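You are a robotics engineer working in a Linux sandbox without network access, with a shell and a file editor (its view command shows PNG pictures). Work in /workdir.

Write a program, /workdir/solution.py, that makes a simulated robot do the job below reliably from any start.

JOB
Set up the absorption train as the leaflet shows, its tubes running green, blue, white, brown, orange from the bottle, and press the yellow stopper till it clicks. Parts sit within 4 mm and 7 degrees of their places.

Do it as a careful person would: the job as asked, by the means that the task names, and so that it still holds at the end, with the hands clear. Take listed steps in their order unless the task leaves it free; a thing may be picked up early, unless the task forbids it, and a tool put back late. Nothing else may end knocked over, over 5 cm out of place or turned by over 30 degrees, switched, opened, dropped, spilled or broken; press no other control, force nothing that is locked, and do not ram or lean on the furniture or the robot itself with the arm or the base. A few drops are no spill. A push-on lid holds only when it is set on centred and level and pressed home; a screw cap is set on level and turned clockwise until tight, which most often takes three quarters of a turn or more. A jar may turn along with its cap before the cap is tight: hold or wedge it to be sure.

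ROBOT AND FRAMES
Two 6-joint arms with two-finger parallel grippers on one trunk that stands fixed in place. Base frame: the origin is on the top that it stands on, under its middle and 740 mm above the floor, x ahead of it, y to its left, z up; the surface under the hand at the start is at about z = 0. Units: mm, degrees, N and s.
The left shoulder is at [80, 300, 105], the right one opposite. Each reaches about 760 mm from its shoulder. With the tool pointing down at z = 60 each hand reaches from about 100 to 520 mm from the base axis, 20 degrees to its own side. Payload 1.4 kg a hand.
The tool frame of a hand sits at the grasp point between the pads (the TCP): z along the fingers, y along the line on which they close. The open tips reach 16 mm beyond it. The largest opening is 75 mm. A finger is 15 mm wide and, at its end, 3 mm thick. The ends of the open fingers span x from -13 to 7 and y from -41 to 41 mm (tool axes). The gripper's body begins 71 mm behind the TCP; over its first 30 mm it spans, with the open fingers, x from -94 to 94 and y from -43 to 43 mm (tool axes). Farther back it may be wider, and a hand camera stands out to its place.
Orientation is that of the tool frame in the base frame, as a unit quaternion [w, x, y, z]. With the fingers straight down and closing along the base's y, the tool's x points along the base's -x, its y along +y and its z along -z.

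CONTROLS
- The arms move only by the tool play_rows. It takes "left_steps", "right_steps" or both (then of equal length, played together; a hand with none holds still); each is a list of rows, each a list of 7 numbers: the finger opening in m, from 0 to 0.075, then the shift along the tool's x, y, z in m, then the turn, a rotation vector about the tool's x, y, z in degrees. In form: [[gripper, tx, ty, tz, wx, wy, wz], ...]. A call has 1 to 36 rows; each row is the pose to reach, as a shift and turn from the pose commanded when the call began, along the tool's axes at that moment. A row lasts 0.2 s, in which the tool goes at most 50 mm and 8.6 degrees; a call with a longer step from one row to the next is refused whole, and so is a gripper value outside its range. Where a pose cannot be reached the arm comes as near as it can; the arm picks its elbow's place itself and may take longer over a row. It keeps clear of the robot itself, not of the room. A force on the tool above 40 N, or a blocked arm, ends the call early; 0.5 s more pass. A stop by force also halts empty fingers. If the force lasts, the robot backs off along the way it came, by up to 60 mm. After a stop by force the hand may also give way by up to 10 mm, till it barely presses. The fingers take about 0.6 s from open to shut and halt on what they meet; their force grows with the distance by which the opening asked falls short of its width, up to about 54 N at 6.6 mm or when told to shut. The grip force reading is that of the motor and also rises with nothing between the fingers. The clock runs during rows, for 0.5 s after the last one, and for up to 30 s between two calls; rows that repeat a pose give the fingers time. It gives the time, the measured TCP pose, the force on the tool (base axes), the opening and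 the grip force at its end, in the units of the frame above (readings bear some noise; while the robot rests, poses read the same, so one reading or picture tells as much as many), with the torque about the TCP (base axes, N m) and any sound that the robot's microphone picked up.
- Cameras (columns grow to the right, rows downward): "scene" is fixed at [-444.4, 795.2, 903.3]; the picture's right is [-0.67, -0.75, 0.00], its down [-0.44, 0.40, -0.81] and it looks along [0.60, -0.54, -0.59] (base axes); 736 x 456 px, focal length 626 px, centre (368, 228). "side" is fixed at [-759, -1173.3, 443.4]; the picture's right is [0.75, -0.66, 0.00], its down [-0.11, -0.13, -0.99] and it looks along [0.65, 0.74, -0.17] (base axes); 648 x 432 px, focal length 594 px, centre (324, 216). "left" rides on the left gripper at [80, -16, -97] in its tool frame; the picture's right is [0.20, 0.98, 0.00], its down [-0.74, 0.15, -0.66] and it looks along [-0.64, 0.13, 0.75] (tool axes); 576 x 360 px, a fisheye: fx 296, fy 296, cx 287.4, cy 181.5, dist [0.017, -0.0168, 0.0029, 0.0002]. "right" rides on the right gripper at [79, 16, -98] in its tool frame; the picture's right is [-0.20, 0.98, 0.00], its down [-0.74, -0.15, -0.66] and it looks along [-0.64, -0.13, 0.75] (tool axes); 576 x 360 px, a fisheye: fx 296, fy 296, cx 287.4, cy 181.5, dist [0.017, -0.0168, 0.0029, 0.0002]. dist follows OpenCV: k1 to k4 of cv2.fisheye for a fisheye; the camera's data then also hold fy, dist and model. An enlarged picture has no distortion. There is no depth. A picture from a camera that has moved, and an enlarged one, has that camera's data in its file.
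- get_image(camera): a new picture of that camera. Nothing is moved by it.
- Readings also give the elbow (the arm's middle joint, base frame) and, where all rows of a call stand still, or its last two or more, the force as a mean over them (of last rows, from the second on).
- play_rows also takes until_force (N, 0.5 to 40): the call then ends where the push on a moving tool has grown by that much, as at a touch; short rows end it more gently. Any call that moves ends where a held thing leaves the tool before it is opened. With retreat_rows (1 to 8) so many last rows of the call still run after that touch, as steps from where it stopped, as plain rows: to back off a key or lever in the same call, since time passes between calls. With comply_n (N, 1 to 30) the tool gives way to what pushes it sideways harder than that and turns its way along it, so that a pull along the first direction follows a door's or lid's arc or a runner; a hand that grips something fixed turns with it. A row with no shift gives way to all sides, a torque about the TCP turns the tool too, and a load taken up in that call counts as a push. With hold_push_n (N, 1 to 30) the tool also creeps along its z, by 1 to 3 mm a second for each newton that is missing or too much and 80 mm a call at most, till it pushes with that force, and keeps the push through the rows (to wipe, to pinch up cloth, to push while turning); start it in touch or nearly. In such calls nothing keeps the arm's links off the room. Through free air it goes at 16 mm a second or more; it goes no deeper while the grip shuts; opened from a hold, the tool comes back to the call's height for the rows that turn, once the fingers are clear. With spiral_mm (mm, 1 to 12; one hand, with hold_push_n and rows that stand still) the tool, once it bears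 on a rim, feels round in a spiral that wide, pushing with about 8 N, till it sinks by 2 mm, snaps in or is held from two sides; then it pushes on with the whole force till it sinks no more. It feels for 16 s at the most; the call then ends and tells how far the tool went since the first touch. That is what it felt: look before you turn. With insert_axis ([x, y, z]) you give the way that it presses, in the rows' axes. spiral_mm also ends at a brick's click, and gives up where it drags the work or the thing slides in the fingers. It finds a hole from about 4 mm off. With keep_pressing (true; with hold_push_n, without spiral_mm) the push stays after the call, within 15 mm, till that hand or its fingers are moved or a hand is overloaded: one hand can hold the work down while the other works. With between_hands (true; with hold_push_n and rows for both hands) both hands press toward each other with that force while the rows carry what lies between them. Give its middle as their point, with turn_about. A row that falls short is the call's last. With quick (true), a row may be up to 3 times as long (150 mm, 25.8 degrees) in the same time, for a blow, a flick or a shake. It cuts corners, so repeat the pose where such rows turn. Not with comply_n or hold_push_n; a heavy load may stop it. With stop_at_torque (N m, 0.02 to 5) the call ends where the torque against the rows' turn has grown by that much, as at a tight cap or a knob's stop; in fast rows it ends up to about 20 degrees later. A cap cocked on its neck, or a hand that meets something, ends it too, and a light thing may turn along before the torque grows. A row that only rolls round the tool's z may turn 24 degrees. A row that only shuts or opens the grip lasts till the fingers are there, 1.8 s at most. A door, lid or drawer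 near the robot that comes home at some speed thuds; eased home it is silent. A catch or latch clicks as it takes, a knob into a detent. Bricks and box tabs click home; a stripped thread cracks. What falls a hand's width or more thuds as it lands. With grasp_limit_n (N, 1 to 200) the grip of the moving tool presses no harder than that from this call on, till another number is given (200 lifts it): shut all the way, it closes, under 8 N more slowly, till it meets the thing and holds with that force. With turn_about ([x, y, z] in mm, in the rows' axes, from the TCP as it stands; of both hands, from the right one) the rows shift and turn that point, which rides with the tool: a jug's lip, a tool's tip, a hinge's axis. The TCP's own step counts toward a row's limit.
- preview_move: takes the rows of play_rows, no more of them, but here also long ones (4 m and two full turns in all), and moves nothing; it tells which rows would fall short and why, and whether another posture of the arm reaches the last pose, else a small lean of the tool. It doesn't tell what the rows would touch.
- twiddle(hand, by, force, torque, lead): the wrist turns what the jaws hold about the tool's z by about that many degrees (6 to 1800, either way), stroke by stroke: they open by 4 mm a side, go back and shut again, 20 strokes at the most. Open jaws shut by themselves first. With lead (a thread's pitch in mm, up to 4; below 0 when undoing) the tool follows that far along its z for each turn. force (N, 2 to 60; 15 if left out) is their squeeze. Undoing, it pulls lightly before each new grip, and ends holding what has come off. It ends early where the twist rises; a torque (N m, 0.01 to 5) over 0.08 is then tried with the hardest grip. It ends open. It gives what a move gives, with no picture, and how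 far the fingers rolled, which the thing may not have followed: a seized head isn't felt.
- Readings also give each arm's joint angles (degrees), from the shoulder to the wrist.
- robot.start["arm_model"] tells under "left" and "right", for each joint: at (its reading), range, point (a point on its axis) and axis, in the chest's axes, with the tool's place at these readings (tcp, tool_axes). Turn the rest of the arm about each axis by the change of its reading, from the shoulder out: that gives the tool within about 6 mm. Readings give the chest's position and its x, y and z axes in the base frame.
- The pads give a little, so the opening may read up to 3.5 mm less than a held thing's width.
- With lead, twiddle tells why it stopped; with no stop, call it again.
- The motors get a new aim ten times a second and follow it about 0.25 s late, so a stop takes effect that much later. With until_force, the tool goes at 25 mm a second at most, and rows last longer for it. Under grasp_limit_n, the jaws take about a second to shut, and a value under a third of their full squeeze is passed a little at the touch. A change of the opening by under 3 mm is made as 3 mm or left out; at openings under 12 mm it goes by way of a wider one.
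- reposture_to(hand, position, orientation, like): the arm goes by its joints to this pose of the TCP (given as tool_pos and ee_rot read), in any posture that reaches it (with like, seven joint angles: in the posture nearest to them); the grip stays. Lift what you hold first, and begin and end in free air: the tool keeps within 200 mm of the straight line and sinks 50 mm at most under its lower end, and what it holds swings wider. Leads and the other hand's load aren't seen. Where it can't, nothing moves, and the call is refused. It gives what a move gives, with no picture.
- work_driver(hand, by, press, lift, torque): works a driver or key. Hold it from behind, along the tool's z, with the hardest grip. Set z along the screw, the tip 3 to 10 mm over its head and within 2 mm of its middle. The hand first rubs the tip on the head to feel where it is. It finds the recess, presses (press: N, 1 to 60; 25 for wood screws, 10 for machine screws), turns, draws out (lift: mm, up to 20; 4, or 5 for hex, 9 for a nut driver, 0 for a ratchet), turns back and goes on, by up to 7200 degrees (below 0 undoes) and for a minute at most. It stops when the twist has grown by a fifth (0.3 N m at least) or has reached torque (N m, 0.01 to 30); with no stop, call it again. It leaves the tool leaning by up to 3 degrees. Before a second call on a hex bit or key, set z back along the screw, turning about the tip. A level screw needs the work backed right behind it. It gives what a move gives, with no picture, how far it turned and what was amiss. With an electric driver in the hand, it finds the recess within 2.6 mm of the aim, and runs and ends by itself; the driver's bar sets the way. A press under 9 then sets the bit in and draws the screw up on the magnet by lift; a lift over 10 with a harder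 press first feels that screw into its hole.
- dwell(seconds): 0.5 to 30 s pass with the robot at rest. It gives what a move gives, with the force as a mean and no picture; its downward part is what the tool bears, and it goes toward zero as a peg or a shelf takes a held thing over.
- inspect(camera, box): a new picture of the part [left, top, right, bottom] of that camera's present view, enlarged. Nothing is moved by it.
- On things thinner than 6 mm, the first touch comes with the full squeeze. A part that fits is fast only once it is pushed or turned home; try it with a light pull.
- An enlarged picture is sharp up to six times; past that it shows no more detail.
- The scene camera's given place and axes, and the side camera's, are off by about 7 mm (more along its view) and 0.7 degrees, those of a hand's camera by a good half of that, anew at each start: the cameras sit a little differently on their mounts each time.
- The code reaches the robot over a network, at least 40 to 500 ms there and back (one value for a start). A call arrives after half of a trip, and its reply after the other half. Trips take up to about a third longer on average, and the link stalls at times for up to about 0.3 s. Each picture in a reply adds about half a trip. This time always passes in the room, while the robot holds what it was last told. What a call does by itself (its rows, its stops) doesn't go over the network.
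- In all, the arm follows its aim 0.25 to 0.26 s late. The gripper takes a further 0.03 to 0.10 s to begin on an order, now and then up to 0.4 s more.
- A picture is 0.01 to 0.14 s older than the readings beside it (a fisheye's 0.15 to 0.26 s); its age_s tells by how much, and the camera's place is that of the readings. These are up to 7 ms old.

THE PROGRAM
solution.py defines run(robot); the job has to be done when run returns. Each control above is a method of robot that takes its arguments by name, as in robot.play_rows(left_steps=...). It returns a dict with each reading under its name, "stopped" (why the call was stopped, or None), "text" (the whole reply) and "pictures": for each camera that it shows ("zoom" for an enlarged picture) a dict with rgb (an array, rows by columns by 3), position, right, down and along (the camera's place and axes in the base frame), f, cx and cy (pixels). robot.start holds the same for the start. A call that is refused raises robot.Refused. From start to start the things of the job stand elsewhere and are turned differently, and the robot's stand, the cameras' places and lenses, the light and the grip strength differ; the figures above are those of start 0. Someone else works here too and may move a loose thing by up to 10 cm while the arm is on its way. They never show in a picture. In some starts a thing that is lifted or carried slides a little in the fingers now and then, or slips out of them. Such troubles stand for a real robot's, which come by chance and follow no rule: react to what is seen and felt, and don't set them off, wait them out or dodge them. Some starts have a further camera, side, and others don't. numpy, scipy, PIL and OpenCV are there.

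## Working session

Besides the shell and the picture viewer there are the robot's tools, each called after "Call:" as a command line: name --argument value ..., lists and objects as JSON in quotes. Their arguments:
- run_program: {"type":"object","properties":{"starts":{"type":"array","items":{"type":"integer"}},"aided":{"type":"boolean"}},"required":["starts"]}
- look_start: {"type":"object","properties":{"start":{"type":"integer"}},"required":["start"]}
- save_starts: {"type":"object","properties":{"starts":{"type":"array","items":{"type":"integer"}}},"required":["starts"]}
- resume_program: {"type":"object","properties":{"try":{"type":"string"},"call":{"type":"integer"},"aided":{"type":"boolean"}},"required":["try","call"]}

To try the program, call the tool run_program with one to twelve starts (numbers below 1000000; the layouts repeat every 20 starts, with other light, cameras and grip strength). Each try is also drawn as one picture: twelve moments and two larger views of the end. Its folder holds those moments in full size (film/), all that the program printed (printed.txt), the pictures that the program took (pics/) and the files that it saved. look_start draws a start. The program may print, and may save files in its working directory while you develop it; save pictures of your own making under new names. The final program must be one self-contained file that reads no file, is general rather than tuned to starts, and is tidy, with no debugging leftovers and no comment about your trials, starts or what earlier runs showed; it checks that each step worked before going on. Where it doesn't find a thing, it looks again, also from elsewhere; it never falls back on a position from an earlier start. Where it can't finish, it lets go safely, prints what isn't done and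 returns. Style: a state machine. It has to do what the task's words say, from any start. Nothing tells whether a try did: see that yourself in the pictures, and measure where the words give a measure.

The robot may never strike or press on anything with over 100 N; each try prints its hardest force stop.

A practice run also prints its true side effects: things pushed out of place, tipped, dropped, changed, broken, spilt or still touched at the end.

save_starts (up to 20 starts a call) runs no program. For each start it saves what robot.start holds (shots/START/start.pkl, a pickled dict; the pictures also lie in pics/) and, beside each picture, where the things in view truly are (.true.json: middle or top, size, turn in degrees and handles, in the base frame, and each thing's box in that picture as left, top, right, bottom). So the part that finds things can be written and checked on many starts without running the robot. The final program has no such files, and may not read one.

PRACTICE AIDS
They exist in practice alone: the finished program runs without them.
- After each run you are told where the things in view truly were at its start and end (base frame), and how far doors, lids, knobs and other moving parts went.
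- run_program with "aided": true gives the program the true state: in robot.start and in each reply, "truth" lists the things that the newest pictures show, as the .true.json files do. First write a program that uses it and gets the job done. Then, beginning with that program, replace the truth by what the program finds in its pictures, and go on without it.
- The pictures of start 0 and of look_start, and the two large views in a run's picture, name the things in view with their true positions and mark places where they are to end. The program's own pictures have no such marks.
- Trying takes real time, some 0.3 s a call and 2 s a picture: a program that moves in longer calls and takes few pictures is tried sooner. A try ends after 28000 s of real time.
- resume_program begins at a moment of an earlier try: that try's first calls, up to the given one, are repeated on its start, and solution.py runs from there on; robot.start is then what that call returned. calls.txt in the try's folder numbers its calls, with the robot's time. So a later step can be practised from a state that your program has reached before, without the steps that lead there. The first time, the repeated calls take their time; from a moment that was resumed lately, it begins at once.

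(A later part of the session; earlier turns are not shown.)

```bash
cd /workdir && wc -l src/*.py && diff -r tmp/src_v8 src; cat dev/build.py; ls runs | tail -5
```

```text
  101 src/a_geometry.py
  225 src/b_shapes.py
  146 src/c_vision.py
  138 src/d_arm.py
  169 src/e_world.py
  210 src/f_planning.py
  139 src/g_motion.py
  466 src/h_task.py
 1594 total
diff -r tmp/src_v8/d_arm.py src/d_arm.py
134,135c134,136
<         finger = FINGER_SKIN + (0, opening / 2, 0)
<         return np.vstack([finger, finger * (1, -1, 1), BODY_SKIN, apply(self.eye(), CAMERA_SKIN)])
---
>         finger, camera = FINGER_SKIN + (0, opening / 2, 0), apply(self.eye(), CAMERA_SKIN)
>         stalk = np.linspace(camera.mean(0), (25, 0, -135), 12)
>         return np.vstack([finger, finger * (1, -1, 1), BODY_SKIN, camera, stalk])
diff -r tmp/src_v8/f_planning.py src/f_planning.py
84c84
<     spot, hull = points.mean(0), arm.hull(WIDE_OPEN)
---
>     spot, hull = points.mean(0), arm.hull(arm.opening)
143c143
<     STOPPER: [Grip((0, 0, 25), 16, (3, 0, 9), AROUND, np.arange(30, 66, 2.5))],
---
>     STOPPER: [Grip((0, 0, 23), 18, (2, 0, 10), AROUND, np.arange(30, 66, 2.5))],
import sys,glob
def source(): return ''.join(open(f).read() for f in sorted(glob.glob('/workdir/src/*.py')))
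if __name__=='__main__':
    s=source()
    for extra in sys.argv[1:]: s+='\n\n'+(open(f'/workdir/dev/{extra}.py').read() if extra.isidentifier() else extra+'\n')
    open('/workdir/solution.py','w').write(s)
054_start81
054_start82
054_start83
054_start84
054_start85
```

```bash
cd /workdir && cat src/a_geometry.py src/b_shapes.py src/c_vision.py
```

```text
"""Set up the absorption train as the leaflet shows.

The arms' readings are some millimetres and degrees off, so all fine work is
done by sight.  Edge models of the kit are fitted to the hand cameras'
pictures, and one Kalman filter holds the places of all things together with
the errors of both arms.  A state machine takes the parts one by one:
look, grasp, carry, align, insert, release, check.

Units are mm, degrees and N.  Poses are 4 x 4 matrices.
"""
import contextlib
import enum
import functools
import itertools

import cv2
import numpy as np
from numpy.linalg import inv, norm
from scipy.linalg import block_diag
from scipy.spatial import ConvexHull, cKDTree
from scipy.spatial.transform import Rotation

RANDOM = np.random.default_rng(0)
UP = np.array([0.0, 0.0, 1.0])


# ----------------------------------------------------------------- geometry

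def pose(rotation, position):
    matrix = np.eye(4)
    matrix[:3, :3] = Rotation.from_matrix(rotation).as_matrix()
    matrix[:3, 3] = position
    return matrix


def exp(steps):
    """Pose (or poses) from a shift and a rotation vector."""
    steps = np.asarray(steps, float)
    matrix = np.zeros(steps.shape[:-1] + (4, 4))
    matrix[..., :3, :3] = Rotation.from_rotvec(steps[..., 3:], degrees=True).as_matrix()
    matrix[..., :3, 3] = steps[..., :3]
    matrix[..., 3, 3] = 1
    return matrix


def log(matrix):
    turned = Rotation.from_matrix(matrix[..., :3, :3]).as_rotvec(degrees=True)
    return np.concatenate([matrix[..., :3, 3], turned], axis=-1)


def shift(x=0.0, y=0.0, z=0.0):
    return exp([x, y, z, 0, 0, 0])


def turn(x=0.0, y=0.0, z=0.0):
    return exp([0, 0, 0, x, y, z])


def rotate(matrix, vectors):
    return vectors @ np.swapaxes(matrix[..., :3, :3], -1, -2)


def apply(matrix, points):
    return rotate(matrix, points) + matrix[..., None, :3, 3]


def unit(vectors):
    return vectors / (norm(vectors, axis=-1, keepdims=True) + 1e-9)


def angle(a, b):
    return np.degrees(np.arccos(np.clip(unit(a) @ unit(b), -1, 1)))


def heading(vector):
    return np.degrees(np.arctan2(vector[1], vector[0]))


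def difference(a, b):
    """Shift and turn, in base axes, that take the pose a to the pose b."""
    return np.r_[b[:3, 3] - a[:3, 3], log(b @ inv(a))[3:]]


def displaced(matrix, step):
    """The pose moved by a shift and a turn in base axes."""
    return pose(exp(step)[:3, :3] @ matrix[:3, :3], matrix[:3, 3] + step[:3])


def between(a, b, stride, swing, ease=0):
    """Poses on the straight way from a to b, without a; ease more of them make the ends gentle."""
    step = log(inv(a) @ b)
    count = int(max(norm(step[:3]) / stride, norm(step[3:]) / swing)) + 1
    done = (np.arange(1, count + ease + 1)[:, None] - np.arange(ease + 1)).clip(0, count)
    return a @ exp(done.mean(1, keepdims=True) / count * step)


def pointing(azimuth, tilt):
    """The tool leaning from straight down toward an azimuth, its fingers closing level."""
    return turn(z=azimuth) @ turn(y=180 - tilt)


# ------------------------------------------------------- models of the things

# What grows across an edge toward its inner side, as weights of red, green and blue.
ANY = (0.0, 0.0, 0.0)
LIGHT = (0.58, 0.58, 0.58)
DARK = (-0.58, -0.58, -0.58)
RED = (0.8, -0.5, -0.3)

ROUND = 32
PITCH = 50.0            # from slot to slot in the rack, and from plug to plug on a bridge
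NECK = 19.0             # from the middle of a tube or the bottle to either socket
HEIGHT = 120.0          # of a tube and of the bottle
PLUG = 12.0             # how far a plug goes into a socket
RACK_FLOOR, RACK_TOP = 17.0, 81.0
RACK_LEDGE = 34.0       # height of the lower guide plate over the floor of the rack
TRAY_FLOOR, STAND_TOP, CUP_TOP = 4.0, 53.5, 17.0
STAND_SLOTS = [shift(46.0 * i, 0, TRAY_FLOOR) for i in range(-2, 3)]
BRIDGE_CUPS = [(58, -85), (58, -25), (-58, -85), (-58, -25), (-58, 35)]
GUARD_CUP, FUNNEL_CUP, STOPPER_CUP = (50, 95), (-50, 95), (58, 35)


def circle(radius, z, x=0.0, y=0.0):
    around = np.arange(ROUND) * 2 * np.pi / ROUND
    return np.c_[x + radius * np.cos(around), y + radius * np.sin(around), np.full(ROUND, z)]


def rectangle(length, width, z, x=0.0, y=0.0):
    corners = np.array([(-1, -1, 0), (1, -1, 0), (1, 1, 0), (-1, 1, 0)])
    return corners * (length / 2, width / 2, 0) + (x, y, z)


class Piece:
    """A convex solid.  With a cue its outline is an edge to look for, except between seam points."""

    def __init__(self, points, cue=None, seams=None, hides=True):
        self.points = np.asarray(points, float)
        self.cue, self.hides = cue, hides
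        self.seams = np.zeros(len(self.points), int) if seams is None else seams
        self.centre = (self.points.max(0) + self.points.min(0)) / 2
        self.radius = norm(self.points - self.centre, axis=1).max()
        self.planes = np.unique(ConvexHull(self.points).equations.round(3), axis=0)

    def outline(self, eye):
        """The outline seen from the eye, counter-clockwise, as starts and ends of segments."""
        along = unit(self.centre - eye)
        right = unit(np.cross(along, (0.013, 0.021, 1)))
        seen = (self.points - eye) @ np.c_[right, np.cross(right, along), along]
        if seen[:, 2].min() < 5:
            return np.zeros((0, 3)), np.zeros((0, 3))
        first = cv2.convexHull(np.float32(1000 * seen[:, :2] / seen[:, 2:]), returnPoints=False)[:, 0]
        second = np.roll(first, -1)
        real = (self.seams[first] == 0) | (self.seams[first] != self.seams[second])
        return self.points[first[real]], self.points[second[real]]

    def blocks(self, eye, points):
        """For each point, whether the piece lies between it and the eye."""
        height = self.planes[:, :3] @ eye + self.planes[:, 3] + 0.1
        rate = (points - eye) @ self.planes[:, :3].T
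        crossing = -height / np.where(np.abs(rate) < 1e-9, 1e-9, rate)
        enters = np.where(rate < 0, crossing, 0).max(1)
        leaves = np.where(rate >= 0, crossing, 1).min(1)
        return enters < np.minimum(leaves, 0.997)


def lathe(profile, cue=None, x=0.0, y=0.0, place=np.eye(4), seams=(), hides=True):
    """A convex turned solid from (height, radius) pairs; seams are rings that show no edge."""
    points = np.vstack([circle(radius, z, x, y) for z, radius in profile])
    marks = np.repeat([i + 1 if i in seams else 0 for i in range(len(profile))], ROUND)
    return Piece(apply(place, points), cue, marks, hides)


def block(length, width, low, high, cue=None, x=0.0, y=0.0, corner=0.0, bevel=0.0, hides=True):
    """A box with rounded upright corners and bevelled top and bottom."""
    layers = [(low, bevel), (low + 0.3 * bevel, 0.3 * bevel), (low + bevel, 0),
              (high - bevel, 0), (high - 0.3 * bevel, 0.3 * bevel), (high, bevel)]
    points = [circle(corner - inset, z, cx, cy)[::2] for z, inset in layers
              for cx, cy, _ in rectangle(length - 2 * corner, width - 2 * corner, 0, x, y)]
    points = np.unique(np.vstack(points).round(3), axis=0)
    return Piece(points[ConvexHull(points).vertices], cue, hides=hides)


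def cover(pieces, gap):
    """Points that cover the surfaces of the pieces, about a gap apart."""
    found = []
    for piece in pieces:
        for corners in piece.points[ConvexHull(piece.points).simplices]:
            n = int(1.5 * norm(corners - np.roll(corners, 1, 0), axis=1).max() / gap) + 1
            i, j = np.triu_indices(n + 1)
            found.append(np.c_[i, j - i, n - j] / n @ corners)
    found = np.vstack(found)
    found = found[np.argsort(-norm(found - found.mean(0), axis=1))]
    return found[np.unique(np.floor(found / gap) @ (1, 1e3, 1e6), return_index=True)[1]]


class Shape:
    """Convex pieces, and closed level lines (with their cues) that show from above."""

    def __init__(self, pieces, lines=()):
        self.pieces, self.lines = list(pieces), list(lines)

    def __add__(self, other):
        return Shape(self.pieces + other.pieces, self.lines + other.lines)

    def edges(self, eye, spacing):
        """Rows of point, direction and cue along the edges, an angle of spacing (rad) apart."""
        runs = [(*piece.outline(eye), piece.cue) for piece in self.pieces if piece.cue]
        runs += [(line, np.roll(line, -1, 0), cue) for line, cue in self.lines if eye[2] > line[0, 2] + 8]
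        rows = [np.zeros((0, 9))]
        for start, end, cue in runs:
            reach = np.r_[0, np.cumsum(norm(unit(end - eye) - unit(start - eye), axis=1))]
            marks = np.arange(spacing / 2, reach[-1], spacing)
            i = np.searchsorted(reach, marks) - 1
            share = (marks - reach[i]) / (reach[i + 1] - reach[i])
            step = end[i] - start[i]
            rows.append(np.c_[start[i] + share[:, None] * step, unit(step), np.tile(cue, (len(i), 1))])
        return np.vstack(rows)

    def skin(self):
        return cover(self.pieces, 5)


def socket(top, y=0.0):
    return Shape([lathe([(top - 14, 10.5), (top, 10.5)], ANY, y=y, seams=[1])],
                 [(circle(10.5, top, y=y), LIGHT), (circle(8.3, top, y=y), DARK)])


def plug(cue, x=0.0):
    return Shape([lathe([(0, 5.45), (3, 6.65), (PLUG, 6.65)], cue, x, seams=[2]),
                  lathe([(PLUG, 9.45), (21.15, 9.45), (22, 8.6)], cue, x)])


def tube_shape():
    limbs = [lathe([(27, 8), (106, 8)], ANY, y=y, seams=[0, 1]) for y in (-NECK, NECK)]
    bend = Piece([point for a in range(0, 181, 30)
                  for point in apply(shift(z=27) @ turn(x=-a), circle(8, 0, y=NECK)[::4])])
    return Shape(limbs + [bend]) + socket(HEIGHT, -NECK) + socket(HEIGHT, NECK)


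def bottle_shape():
    body = block(40.3, 62.4, 0, 86.5, ANY, corner=5.3, bevel=3.3, hides=False)
    filling = block(34, 56, 2.5, 18.6, LIGHT, corner=4, bevel=3)
    necks = [lathe([(92, 8.6), (106, 8.6)], ANY, y=y, seams=[0, 1], hides=False) for y in (-NECK, NECK)]
    return Shape([body, filling] + necks) + socket(HEIGHT, -NECK) + socket(HEIGHT, NECK)


def bridge_shape():
    sleeve = lathe([(-15, 6.45), (15, 6.45)], RED, place=shift(z=44.1) @ turn(y=90))
    legs = [Piece(np.vstack([circle(4, 34, x), circle(4, 40, x), circle(4, 48, 0.7 * x)]))
            for x in (-PITCH / 2, PITCH / 2)]
    legs += [lathe([(22, 4), (34, 4)], ANY, x, seams=[0, 1]) for x in (-PITCH / 2, PITCH / 2)]
    return Shape([sleeve] + legs) + plug(RED, -PITCH / 2) + plug(RED, PITCH / 2)


def funnel_shape():
    bulb = lathe([(40, 4), (62, 17), (78.7, 17), (88, 10.7)], ANY, seams=[0, 3])
    cock = lathe([(-13.3, 4.1), (13.3, 4.1)], ANY, place=shift(z=33) @ turn(y=90))
    return Shape([bulb, cock, lathe([(22, 4), (40, 4)])]) + plug(DARK) + socket(104)


def guard_shape():
    return Shape([lathe([(22, 5.6), (30, 8.8), (70, 8.8), (76, 4.1)], ANY, seams=[0]),
                  lathe([(76, 3.4), (88, 3.4)], ANY, seams=[0])]) + plug(DARK)


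def stopper_shape():
    return Shape([lathe([(22, 8), (30.2, 8), (31, 7.2)], ANY, seams=[0])]) + plug(ANY)


def rack_shape():
    holes = [rectangle(41.2, 63.4, RACK_TOP, -2.5 * PITCH)]
    holes += [rectangle(17, 55, RACK_TOP, (i - 1.5) * PITCH) for i in range(5)]
    return Shape([block(315.8, 79.8, RACK_FLOOR, RACK_TOP), block(324, 100, 0, 15, DARK, corner=2, bevel=1.5)],
                 [(hole, DARK) for hole in holes] + [(rectangle(315.8, 79.8, RACK_TOP), LIGHT)])


def stand_shape():
    holes = [(rectangle(18.3, 56.5, STAND_TOP, slot[0, 3]), ANY) for slot in STAND_SLOTS]
    return Shape([block(225, 80, TRAY_FLOOR, STAND_TOP),
                  block(250.4, 260.6, 0, 9, DARK, y=-50, corner=12, bevel=2, hides=False)],
                 holes + [(rectangle(225.4, 80.4, STAND_TOP), ANY)])


def tray_shape():
    spots = [(x + side * PITCH / 2, y) for x, y in BRIDGE_CUPS for side in (-1, 1)]
    spots += [GUARD_CUP, FUNNEL_CUP, STOPPER_CUP]
    cups = [lathe([(TRAY_FLOOR, 11), (CUP_TOP, 11)], DARK, x, y, seams=[1]) for x, y in spots]
    return Shape(cups + [block(250, 260, 0, 9, DARK, corner=12, bevel=2, hides=False)])


TUBE, BOTTLE, BRIDGE = tube_shape(), bottle_shape(), bridge_shape()
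FUNNEL, GUARD, STOPPER = funnel_shape(), guard_shape(), stopper_shape()
RACK, STAND, TRAY = rack_shape(), stand_shape(), tray_shape()
SOFT = (TUBE, BRIDGE)   # these are gripped by their rubber, and look a few per cent thinner while held

# A finger as (x, thickness, z) in tool axes, from its tip back.
FINGER = [[(6, 2.8, 15), (-6.1, 2.8, 15), (6.1, 6.3, -5), (-23, 6.3, -5)],
          [(6.1, 6.3, -5), (-23, 6.3, -5), (9, 24, -62), (-62, 10, -62)]]
HAND_BODY = [block(70, 96, -95, -71, x=-10), lathe([(-200, 33), (-92, 33)]), block(80, 70, -215, -135, x=-45)]


class Fingers(Shape):
    """A hand at a given opening.  The fingertips' edges tie its camera to the tool."""

    def __init__(self, opening):
        self.half = opening / 2
        super().__init__(Piece([(x, side * (self.half + y), z) for x, thick, z in part for y in (0, thick)])
                         for part in FINGER for side in (-1, 1))

    def edges(self, eye, spacing):
        corners = np.array([(6.1, 6.3, -5), (6, 2.8, 15), (6, 0, 15), (-6.1, 0, 15), (-31.7, 0.7, -15)])
        rows = []
        for side in (-1, 1):
            line = (corners + (0, self.half, 0)) * (1, side, 1)
            for start, end, count in zip(line, line[1:], (12, 3, 6, 16)):
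                points = start + (np.arange(count)[:, None] + 0.5) / count * (end - start)
                rows.append(np.c_[points, np.tile(np.r_[side * unit(end - start), DARK], (count, 1))])
        return np.vstack(rows)


FINGER_SKIN, BODY_SKIN = cover(Fingers(0).pieces[1::2], 5), cover(HAND_BODY, 14)
CAMERA_SKIN = cover([lathe([(-22, 14), (3, 14)])], 7)
TRUNK_SKIN = cover([lathe([(0, 50), (500, 35)])] + [lathe([(0, 50), (110, 50)], x=60, y=y) for y in (-300, 300)], 10)


# ------------------------------------------------------------------- vision

class Shot:
    """A picture with its camera, and the fitting of edge models to it."""

    def __init__(self, picture):
        self.rgb, self.focal = picture["rgb"], picture["f"]
        self.middle = np.array([picture["cx"], picture["cy"]]) - 0.5
        self.bend = picture["dist"] if picture.get("model") == "fisheye" else None
        self.place = pose(np.c_[picture["right"], picture["down"], picture["along"]], picture["position"])
        self.size = np.array(self.rgb.shape[1::-1])
        image = np.float32(self.rgb)
        self.image = image / (cv2.GaussianBlur(image.mean(2), (0, 0), 10)[..., None] + 30)
        self.sharp = cv2.GaussianBlur(self.image, (0, 0), 0.9)
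        grain = np.median(norm(self.sharp[:, 1:] - self.sharp[:, :-1], axis=2))
        self.faint = max(0.008, 1.3 * grain)
        self.slopes = {}

    def pixels(self, points):
        if self.bend is None:
            return points[..., :2] / np.maximum(points[..., 2:], 1) * self.focal + self.middle
        aside = np.hypot(points[..., :1], points[..., 1:2]) + 1e-6
        off_axis = np.minimum(np.arctan2(aside, points[..., 2:]), 1.5)
        square = off_axis * off_axis
        k1, k2, k3, k4 = map(float, self.bend)
        bent = off_axis * (1 + square * (k1 + square * (k2 + square * (k3 + square * k4))))
        return points[..., :2] * (bent * self.focal / aside) + self.middle

    def inside(self, pixels, margin=3):
        x, y = pixels[..., 0], pixels[..., 1]
        return (x > margin) & (y > margin) & (x < self.size[0] - 1 - margin) & (y < self.size[1] - 1 - margin)

    def project(self, view, edges):
        """Pixels of the edge points and their inward normals, for one view or many."""
        points = apply(view, edges[:, :3])
        pixels = self.pixels(points)
        along = unit(self.pixels(points + 0.3 * rotate(view, edges[:, 3:6])) - pixels)
        return pixels, along[..., ::-1] * (1, -1)

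    @staticmethod
    def response(change, cues):
        """How much a change of colour looks like the expected edge."""
        signed = np.einsum("...c,...c->...", change, cues)
        return np.where(cues.any(-1), signed, np.sqrt(np.einsum("...c,...c->...", change, change)))

    def score(self, views, edges, blur):
        """For each view, how well the edges lie on the picture's at this blur (0 to 1)."""
        if blur not in self.slopes:
            soft = cv2.GaussianBlur(self.image, (0, 0), blur)
            self.slopes[blur] = np.stack(np.gradient(soft, axis=(1, 0)), axis=2) * np.float32(blur ** 0.8)
        cues, scores = np.float32(edges[:, 6:]), []
        for part in np.array_split(views, len(views) * len(edges) // 100000 + 1):
            pixels, normals = self.project(part, edges)
            seen = self.inside(pixels)
            x, y = np.moveaxis(np.int32(pixels * seen[..., None] + 0.5), -1, 0)
            slope, normals = self.slopes[blur][y, x], np.float32(normals)
            across = slope[..., 0, :] * normals[..., :1] + slope[..., 1, :] * normals[..., 1:]
            along = slope[..., 0, :] * normals[..., 1:] - slope[..., 1, :] * normals[..., :1]
            clear = np.maximum(self.response(across, cues) - 1.5 * np.abs(self.response(along, cues)), 0)
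            scores.append((seen * clear / (clear + 2.5 * self.faint)).mean(1))
        return np.concatenate(scores)

    def edges_near(self, pixels, normals, cues, reach):
        """Offsets along each normal to the few strongest edges, and how clear these are (0 to 1)."""
        offsets = np.arange(-reach - 1, reach + 1.01, 0.5)
        grid = np.float32(pixels[:, None] + offsets[:, None] * normals[:, None])
        aside = np.float32(normals[:, None, ::-1] * (1, -1))
        profile = np.mean([cv2.remap(self.sharp, grid + np.float32(k) * aside, None, cv2.INTER_LINEAR,
                                     borderMode=cv2.BORDER_REPLICATE) for k in (-2, -1, 0, 1, 2)], axis=0)
        slope = self.response(profile[:, 2:] - profile[:, :-2], cues[:, None])
        before, here, after = slope[:, :-2], slope[:, 1:-1], slope[:, 2:]
        peaks = np.where((here >= before) & (here > after), np.maximum(here, 0), 0)
        fine = np.clip(0.25 * (before - after) / np.minimum(before - 2 * here + after, -1e-9), -0.25, 0.25)
        best = np.arange(len(pixels))[:, None], np.argsort(-peaks)[:, :2 + int(reach / 6)]
        clearness = np.clip(peaks[best] / self.faint - 0.7, 0, 1) * self.inside(pixels)[:, None]
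        return (offsets[2:-2] + fine)[best], clearness

    def sensitivity(self, views, step, edges):
        """How far each edge point moves along its normal with each part of the step."""
        pixels, normals = self.project(views(step), edges)
        moved = self.pixels(apply(views(step + 0.01 * np.eye(len(step))), edges[:, :3]))
        return pixels, normals, ((moved - pixels) * normals).sum(-1).T / 0.01

    def search(self, views, doubt, edges):
        """The likeliest few steps within the covariance doubt; views turns steps into the model's views."""
        edges = edges[::len(edges) // 110 + 1]
        _, _, slopes = self.sensitivity(views, np.zeros(len(doubt)), edges)
        grip = slopes.T @ slopes / len(edges)
        spreads = np.sqrt(np.abs(np.linalg.eigvals(grip @ doubt)))
        blurs = [blur for blur in (6.0, 3.0) if spreads.max() > 2.2 * blur] + [1.5]
        count = int(np.clip(60 * np.prod(1 + spreads / blurs[0]), 500, 50000))
        steps = 1.2 * RANDOM.normal(size=(count, len(doubt))) @ np.linalg.cholesky(doubt).T
        weight = inv(doubt)

        def merit(tried, blur):
            return self.score(views(tried), edges, blur) - 0.002 * ((tried @ weight) * tried).sum(1)

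        keep = 60 if count > 10000 else 14
        steps = steps[np.argsort(-merit(steps, blurs[0]))[:keep]]
        for blur in blurs:
            for stride in (0.8, 0.5, 0.3):
                spread = np.linalg.cholesky(inv(weight + grip / blur ** 2)) * stride
                tried = steps[:, None] + RANDOM.normal(size=(len(steps), 30, len(doubt))) @ spread.T
                tried[:, 0] = steps
                merits = merit(np.vstack(tried), blur).reshape(len(steps), -1)
                steps = tried[np.arange(len(steps)), merits.argmax(1)]
            steps = steps[np.argsort(-merits.max(1))[:max(8, len(steps) // 2)]]
        distinct = []
        for step in steps:
            if all((step - other) @ grip @ (step - other) > 4 for other in distinct):
                distinct.append(step)
        return distinct[:3]

    def agree(self, views, weight, step, edges, reach, starts):
        """The best of several robust fits, begun round the step, to the edges within reach (px)."""
        pixels, normals, slopes = self.sensitivity(views, step, edges)
        offsets, clearness = self.edges_near(pixels, normals, edges[:, 6:], reach)
        spread = np.linalg.cholesky(inv(weight + slopes.T @ slopes / len(edges) / (0.17 * reach) ** 2))
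        changes = RANDOM.normal(size=(starts, len(step))) @ spread.T * (np.arange(starts) > 0)[:, None]
        for width in np.geomspace(0.3 * reach, 0.7, 8):
            misses = offsets - (changes @ slopes.T)[..., None]
            trusts = clearness / (1 + (misses / width) ** 2) ** 2
            trusts *= 2 * (trusts == trusts.max(-1, keepdims=True))
            information = slopes.T * trusts.sum(-1)[:, None] @ slopes + weight
            pulls = (trusts * offsets).sum(-1) @ slopes - weight @ step
            changes = np.linalg.solve(information, pulls[..., None])[..., 0]
        steps, found = step + changes, (clearness * np.exp(-misses ** 2)).max(-1)
        best = np.argmax(found.sum(1) - 0.5 * ((steps @ weight) * steps).sum(1))
        return steps[best], inv(information[best]), found[best].mean(), found[best].sum()

    def polish(self, views, doubt, step, edges_at):
        """Fit closely.  Gives the step, its covariance, and the share and number of edge points found."""
        for reach, starts in ((self.focal ** 0.7 / 9, 40), (4, 8), (2.5, 1)):
            edges = edges_at(views(step))
            if len(edges) < 12:
                return step, doubt, 0.0, 0
            step, *quality = self.agree(views, inv(doubt), step, edges, reach, starts)
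        return step, *quality

    def colours(self, points):
        """The colours at those of the points (camera axes) that are in the picture."""
        pixels = self.pixels(points)
        x, y = np.int32(pixels[self.inside(pixels)] + 0.5).T
        return self.rgb[y, x]
```

```bash
cd /workdir && cat src/d_arm.py src/e_world.py
```

```text
# --------------------------------------------------------------------- arms

JOINTS = [0, 1, 3, 4, 5, 6]
STIFFNESS = np.array([80, 80, 80, 10, 10, 10])      # N m per radian that a joint is held back
MOST_LEAD = np.array([8, 8, 12, 2.5, 2.5, 2.5])     # by which the tool trails its command in free air
WIDE_OPEN = 75.0
BULGES = np.array([(80, 0, -97), (0, 0, -85), (0, 0, 0)])       # camera, body and fingers, in the tool's frame
BERTHS = np.array([72, 100, 90])                                # how far these keep from the arm's own upper arm
APART = 150                                                     # and, with the wrist, from the other arm's upright


class Chain:
    """Kinematics of one arm, for many postures at once."""

    def __init__(self, start, side):
        model = start["arm_model"][side]
        chest = pose(np.transpose(start["chest axes"]), start["chest position"])
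        self.zero = np.array(model["at"])[JOINTS]
        self.limits = np.array(model["range"])[JOINTS]
        self.points = apply(chest, np.array(model["point"])[JOINTS])
        self.axes = unit(rotate(chest, np.array(model["axis"])[JOINTS]))
        self.tool = chest @ pose(np.transpose(model["tool_axes"]), model["tcp"])
        self.foot = self.points[0] * (1, 1, 0)

    def forward(self, angles):
        """Tool poses, and the points and axes of the joints."""
        link, points, axes = np.tile(np.eye(4), (len(angles), 1, 1)), [], []
        for point, axis, turned in zip(self.points, self.axes, (angles - self.zero).T):
            points.append(link[:, :3, :3] @ point + link[:, :3, 3])
            axes.append(link[:, :3, :3] @ axis)
            joint = exp(np.outer(turned, np.r_[0, 0, 0, axis]))
            joint[:, :3, 3] = point - joint[:, :3, :3] @ point
            link = link @ joint
        return link @ self.tool, np.stack(points, 1), np.stack(axes, 1)

    def solve(self, goals):
        """Joint angles for the poses, and how many degrees they keep from the limits (below 0: out of reach)."""
        wrist = goals[:, :3, 3] - 165 * goals[:, :3, 2]
        outward = heading((goals[:, :3, 3] + 3 * wrist - 4 * self.foot).T)
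        roll = (outward - heading(goals[:, :3, 1].T) + 270) % 360 - 180
        sense = self.axes[0, 2]
        angles = np.tile([0.0, 20, 70, 55, 90, 0], (len(goals), 1))
        angles[:, 0], angles[:, 5] = sense * outward, sense * np.clip(roll, -110, 110)
        for _ in range(22):
            tools, points, axes = self.forward(angles)
            turned = Rotation.from_matrix(goals[:, :3, :3] @ tools[:, :3, :3].swapaxes(1, 2)).as_rotvec()
            error = np.c_[goals[:, :3, 3] - tools[:, :3, 3], 200 * turned]
            if np.abs(error).max() < 0.05:
                break
            slopes = np.concatenate([np.cross(axes, tools[:, None, :3, 3] - points), 200 * axes], axis=2)
            step = np.linalg.solve(slopes @ slopes.swapaxes(1, 2) + 30 * np.eye(6), slopes @ error[..., None])[..., 0]
            angles += np.degrees(step / np.maximum(1, np.abs(step).max(1, keepdims=True) / 0.35))
        return angles, np.where(norm(error, axis=1) < 1, self.room(angles), -30)

    def room(self, angles):
        """About how many degrees the arm keeps from its joints' limits, from full stretch and from both upper arms."""
        tools, points, _ = self.forward(angles)
        bulges = apply(tools, BULGES)
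        spots, upper = bulges - points[:, 1:2], unit(points[:, 2:3] - points[:, 1:2])
        gaps = norm(spots - (spots * upper).sum(-1, keepdims=True).clip(0, 260) * upper, axis=2) - BERTHS
        apart = norm(np.hstack([bulges, points[:, 3:]])[..., :2] - self.foot[:2] * (1, -1), axis=2) - APART
        slack = norm(points[:, [1, 3]] - points[:, 2:3], axis=2).sum(1) - norm(points[:, 3] - points[:, 1], axis=1) - 6
        return np.c_[angles - self.limits[:, 0], self.limits[:, 1] - angles, gaps / 2, apart / 2, slack / 2].min(1)

    def bearing(self, angles, force):
        """The joint angles to command for a tool that is held up at these angles to bear down with the force."""
        tools, points, axes = self.forward(angles)
        torques = np.cross(axes, tools[:, None, :3, 3] - points)[..., 2] * -force / 1000
        return angles + np.degrees(torques / STIFFNESS)

    def loads(self, angles):
        """Rough torques (N m) of the arm's own weight about its joints."""
        tools, points, axes = self.forward(angles)
        ends = np.concatenate([points[:, 1:], (tools[:, :3, 3] - 50 * tools[:, :3, 2])[:, None]], axis=1)
        middles, torques = (points + ends) / 2, np.zeros(angles.shape)
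        for link, mass in enumerate((0, 1.3, 1.0, 0.4, 0.35, 0.6)):
            levers = middles[:, link, None] - points[:, :link + 1]
            torques[:, :link + 1] += (np.cross(levers, (0, 0, -0.0098 * mass)) * axes[:, :link + 1]).sum(-1)
        return torques


class Arm:
    """An arm's readings, and the errors that lie between them and the truth."""

    BASE, OFFSET, SAG, MOUNT, REST = slice(0, 6), slice(6, 12), slice(12, 18), slice(18, 24), slice(24, 30)
    DOUBT = np.r_[6, 6, 6, 0.3, 0.3, 0.3, 1.5, 1.5, 1.5, 2.5, 2.5, 2.5, 0, 0.2, 0.2, 0.8, 0.8, 0,
                  4, 4, 4, 0.25, 0.25, 0.25, 0.8, 0.8, 0.8, 0.3, 0.3, 0.3]
    parent = None

    def __init__(self, start, side):
        self.name, self.chain = side, Chain(start, side)
        self.errors = np.zeros(len(self.DOUBT))
        self.take(start)
        self.fisheye = Shot(start["pictures"][side])
        self.lens, self.command = inv(self.read) @ self.fisheye.place, self.read
        self.opening, self.seen_at, self.lead = WIDE_OPEN, self.angles, np.zeros(6)

    def take(self, reply):
        w, x, y, z = reply[self.name + "_ee_rot"]
        self.read = pose(Rotation.from_quat([x, y, z, w]).as_matrix(), reply[self.name + "_tool_pos"])
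        self.angles = np.array(reply[self.name + "_joint angles"])[JOINTS]
        self.width = reply[self.name + "_width"]

    def learn_lead(self):
        """Note by how much the command has to lead the tool in free air."""
        self.lead = np.clip(0.35 * self.lead + 0.65 * difference(self.read, self.command), -MOST_LEAD, MOST_LEAD)

    def truth(self, reads, angles):
        """Where the tool truly is at these readings."""
        bent = angles + self.errors[self.OFFSET] + self.errors[self.SAG] * self.chain.loads(angles)
        correction = self.chain.forward(bent)[0] @ inv(self.chain.forward(angles)[0])
        return exp(self.errors[self.BASE]) @ correction @ reads @ exp(self.errors[self.REST])

    def readings_for(self, goals):
        """The readings that put the tool truly at the goals, and the room left in the joints."""
        reads = inv(self.place() @ inv(self.read)) @ goals
        for _ in range(2):
            angles, room = self.chain.solve(reads)
            reads = reads @ inv(self.truth(reads, angles)) @ goals
        return reads, room

    def place(self):
        return self.truth(self.read[None], self.angles[None])[0]

    def eye(self):
        """The camera in the tool's frame."""
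        return displaced(self.lens, self.errors[self.MOUNT])

    def nudge(self, step):
        self.errors = self.errors + step

    def hull(self, opening):
        """Points on the hand's surface, in the tool's frame."""
        finger, camera = FINGER_SKIN + (0, opening / 2, 0), apply(self.eye(), CAMERA_SKIN)
        stalk = np.linspace(camera.mean(0), (25, 0, -135), 12)
        return np.vstack([finger, finger * (1, -1, 1), BODY_SKIN, camera, stalk])


# -------------------------------------------------------------- world model

PICTURE_DOUBT = np.array([0.12, 0.12, 0.35, 0.2, 0.2, 0.1])     # of one fit, in camera axes
FOUND = 0.42                                                    # share of a model's edges that must show


class Thing:
    """Something with a shape, posed in the frame of its parent: a holder, a hand or the table (None)."""

    def __init__(self, name, shape, parent, local):
        self.name, self.shape, self.parent, self.local = name, shape, parent, local
        self.slides = None      # what it may do between the pads while it is held

    def place(self):
        return self.local if self.parent is None else self.parent.place() @ self.local

    def skin(self):
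        return apply(self.place(), self.shape.skin)

    def nudge(self, step):
        self.local = self.local @ exp(step)

    def lineage(self):
        return [self] + (self.parent.lineage() if isinstance(self.parent, Thing) else [self.parent] * bool(self.parent))


class World:
    """The arms and the things, with one covariance over all their errors."""

    def __init__(self, arms):
        self.arms, self.things, self.slots = arms, [], {}
        self.doubt = np.zeros((0, 0))
        self.unknown_below = 135.0
        for arm in arms:
            arm.fingers = Thing("fingers", None, arm, np.eye(4))
            self.reset(arm, arm.DOUBT)
            self.reset(arm.fingers, np.zeros(6))

    def reset(self, owner, sigmas):
        """Forget what is known of the owner's errors, down to these standard deviations."""
        if owner not in self.slots:
            self.slots[owner] = np.arange(len(sigmas)) + len(self.doubt)
            self.doubt = np.pad(self.doubt, (0, len(sigmas)))
        slots = self.slots[owner]
        self.doubt[slots], self.doubt[:, slots] = 0, 0
        self.loosen(owner, sigmas)

    def loosen(self, owner, sigmas, pivot=0.0):
        """Allow for a further change; a thing turns about the height pivot on its axis."""
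        spread = np.diag(np.array(sigmas, float))
        spread[0, 4], spread[1, 3] = -np.radians(sigmas[4]) * pivot, np.radians(sigmas[3]) * pivot
        self.doubt[np.ix_(self.slots[owner], self.slots[owner])] += spread @ spread.T

    def put(self, thing, parent, local, sigmas, pivot=0.0):
        thing.parent, thing.local = parent, local
        if thing not in self.things:
            self.things.append(thing)
        self.reset(thing, np.zeros(6))
        self.loosen(thing, sigmas, pivot)
        return thing

    def arm_moved(self, arm):
        """The unexplained rest of an arm's error fades as its posture changes."""
        kept = np.exp(-max(norm(arm.angles - arm.seen_at), 0.5) / 30)
        slots = self.slots[arm][arm.REST]
        arm.errors[arm.REST] *= kept
        self.doubt[slots] *= kept
        self.doubt[:, slots] *= kept
        self.doubt[slots, slots] += (1 - kept ** 2) * arm.DOUBT[arm.REST] ** 2
        arm.seen_at = arm.angles

    @staticmethod
    def view(arm, thing):
        """The thing in the frame of the arm's camera."""
        if thing.parent is arm:
            return inv(arm.eye()) @ thing.local
        return inv(arm.place() @ arm.eye()) @ thing.place()

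    def screens(self, arm, thing):
        """Every piece that may hide the thing from the arm's camera, each with its pose there."""
        solids = [(self.view(arm, other), other.shape.pieces) for other in self.things if other is not thing]
        solids.append((inv(arm.eye()), Fingers(arm.width + 1).pieces + HAND_BODY[:1]))
        return [(view, [piece for piece in pieces if piece.hides]) for view, pieces in solids]

    @staticmethod
    def unhidden(points, screens):
        """Which of the points (camera axes) have no piece before them."""
        shown, rays = np.ones(len(points), bool), unit(points)
        for view, pieces in screens:
            back = inv(view)
            local = apply(back, points)
            for piece in pieces:
                centre = view[:3, :3] @ piece.centre + view[:3, 3]
                near = shown & (centre @ centre - (rays @ centre) ** 2 < piece.radius ** 2)
                if near.any():
                    shown[near] = ~piece.blocks(back[:3, 3], local[near])
        return shown

    def edges(self, shot, thing, view, screens, anywhere=False):
        """The edge points of the thing, and of what it holds if asked anywhere, that show in this view."""
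        members = [other for other in self.things if other.parent is thing] if anywhere else []
        parts = [(np.eye(4), thing.shape)] + [(other.local, other.shape) for other in members]
        rows = []
        for local, shape in parts:
            found = shape.edges(inv(view @ local)[:3, 3], 5 / shot.focal)
            rows.append(np.c_[apply(local, found[:, :3]), rotate(local, found[:, 3:6]), found[:, 6:]])
        rows = np.vstack(rows)
        if screens is not None:
            rows = rows[shot.inside(shot.pixels(apply(view, rows[:, :3])))]
        own = [(view @ local, [piece for piece in shape.pieces if piece.hides]) for local, shape in parts]
        return rows[self.unhidden(apply(view, rows[:, :3]), own + (screens or []))]

    def dependence(self, arm, thing):
        """The errors on which the camera's view of the thing depends, and how much it does on each."""
        view, owners, slopes = self.view(arm, thing), list(dict.fromkeys([arm] + thing.lineage())), []
        for owner in owners:
            for step in 0.01 * np.eye(len(self.slots[owner])):
                owner.nudge(step)
                slopes.append(log(inv(view) @ self.view(arm, thing)) / 0.01)
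                owner.nudge(-step)
        return np.concatenate([self.slots[owner] for owner in owners]), np.transpose(slopes)

    def fit(self, arm, shot, thing, doubt, screens, anywhere):
        """The step that lays the thing on the picture, its covariance, and the share and number of edges found."""
        view, wider = self.view(arm, thing), block_diag(doubt, 1)
        pinched = thing.parent is arm and thing.shape in SOFT
        squash = inv(thing.local) @ np.diag([0, -0.02, 0, 0]) @ thing.local * pinched

        def views(steps):
            return view @ exp(steps[..., :6]) @ (np.eye(4) + (1.5 + steps[..., 6, None, None]) * squash)

        def edges_at(tried):
            return self.edges(shot, thing, tried, screens, anywhere)

        edges = self.edges(shot, thing, view, None if anywhere else screens, anywhere)
        fits = [shot.polish(views, wider, step, edges_at) for step in shot.search(views, wider, edges)]
        step, left, share, count = max(fits, key=lambda fit: fit[2] * fit[3] - 0.5 * fit[0] @ inv(wider) @ fit[0])
        likely = count >= 14 and step[:6] @ inv(doubt) @ step[:6] < 60
        return step[:6], left[:6, :6], share * likely, count * likely

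    def locate(self, arm, shot, thing, anywhere=False, least=FOUND):
        """Fit the thing to the picture and take that in.  Gives the share of its edges that showed, or 0."""
        view, (slots, slopes) = self.view(arm, thing), self.dependence(arm, thing)
        screens = self.screens(arm, thing)[-1 if anywhere else 0:] if thing in self.things else []
        edges = self.edges(shot, thing, view, None if anywhere else screens, anywhere)
        if len(edges) < 12:
            return 0.0
        centre = shift(*apply(view, edges[:, :3]).mean(0))
        scale = np.r_[np.full(3, centre[2, 3] / 140), 1, 1, 1]
        bias = log(inv(view) @ centre @ exp(np.diag(PICTURE_DOUBT * scale)) @ inv(centre) @ view)
        doubt = slopes @ self.doubt[np.ix_(slots, slots)] @ slopes.T + bias.T @ bias
        step, left, share, count = self.fit(arm, shot, thing, doubt, screens, anywhere)
        if thing.parent is arm and thing in self.things and share < 0.8:
            sliding = thing.slides.T @ thing.slides
            slid = self.fit(arm, shot, thing, doubt + sliding, screens, anywhere)
            if slid[2] > max(share + 0.06, least) and slid[3] > count:
                (step, left, share, count), doubt = slid, doubt + sliding
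                self.doubt[np.ix_(self.slots[thing], self.slots[thing])] += sliding
        if share < least:
            return 0.0
        gain = self.doubt[:, slots] @ slopes.T @ inv(doubt)
        self.doubt = self.doubt - gain @ (doubt - left) @ gain.T
        expected = view @ exp(slopes @ gain[slots] @ step)
        for _ in range(2):
            for owner, own in self.slots.items():
                owner.nudge(gain[own] @ step)
            step = log(inv(self.view(arm, thing)) @ expected)
        return share
```

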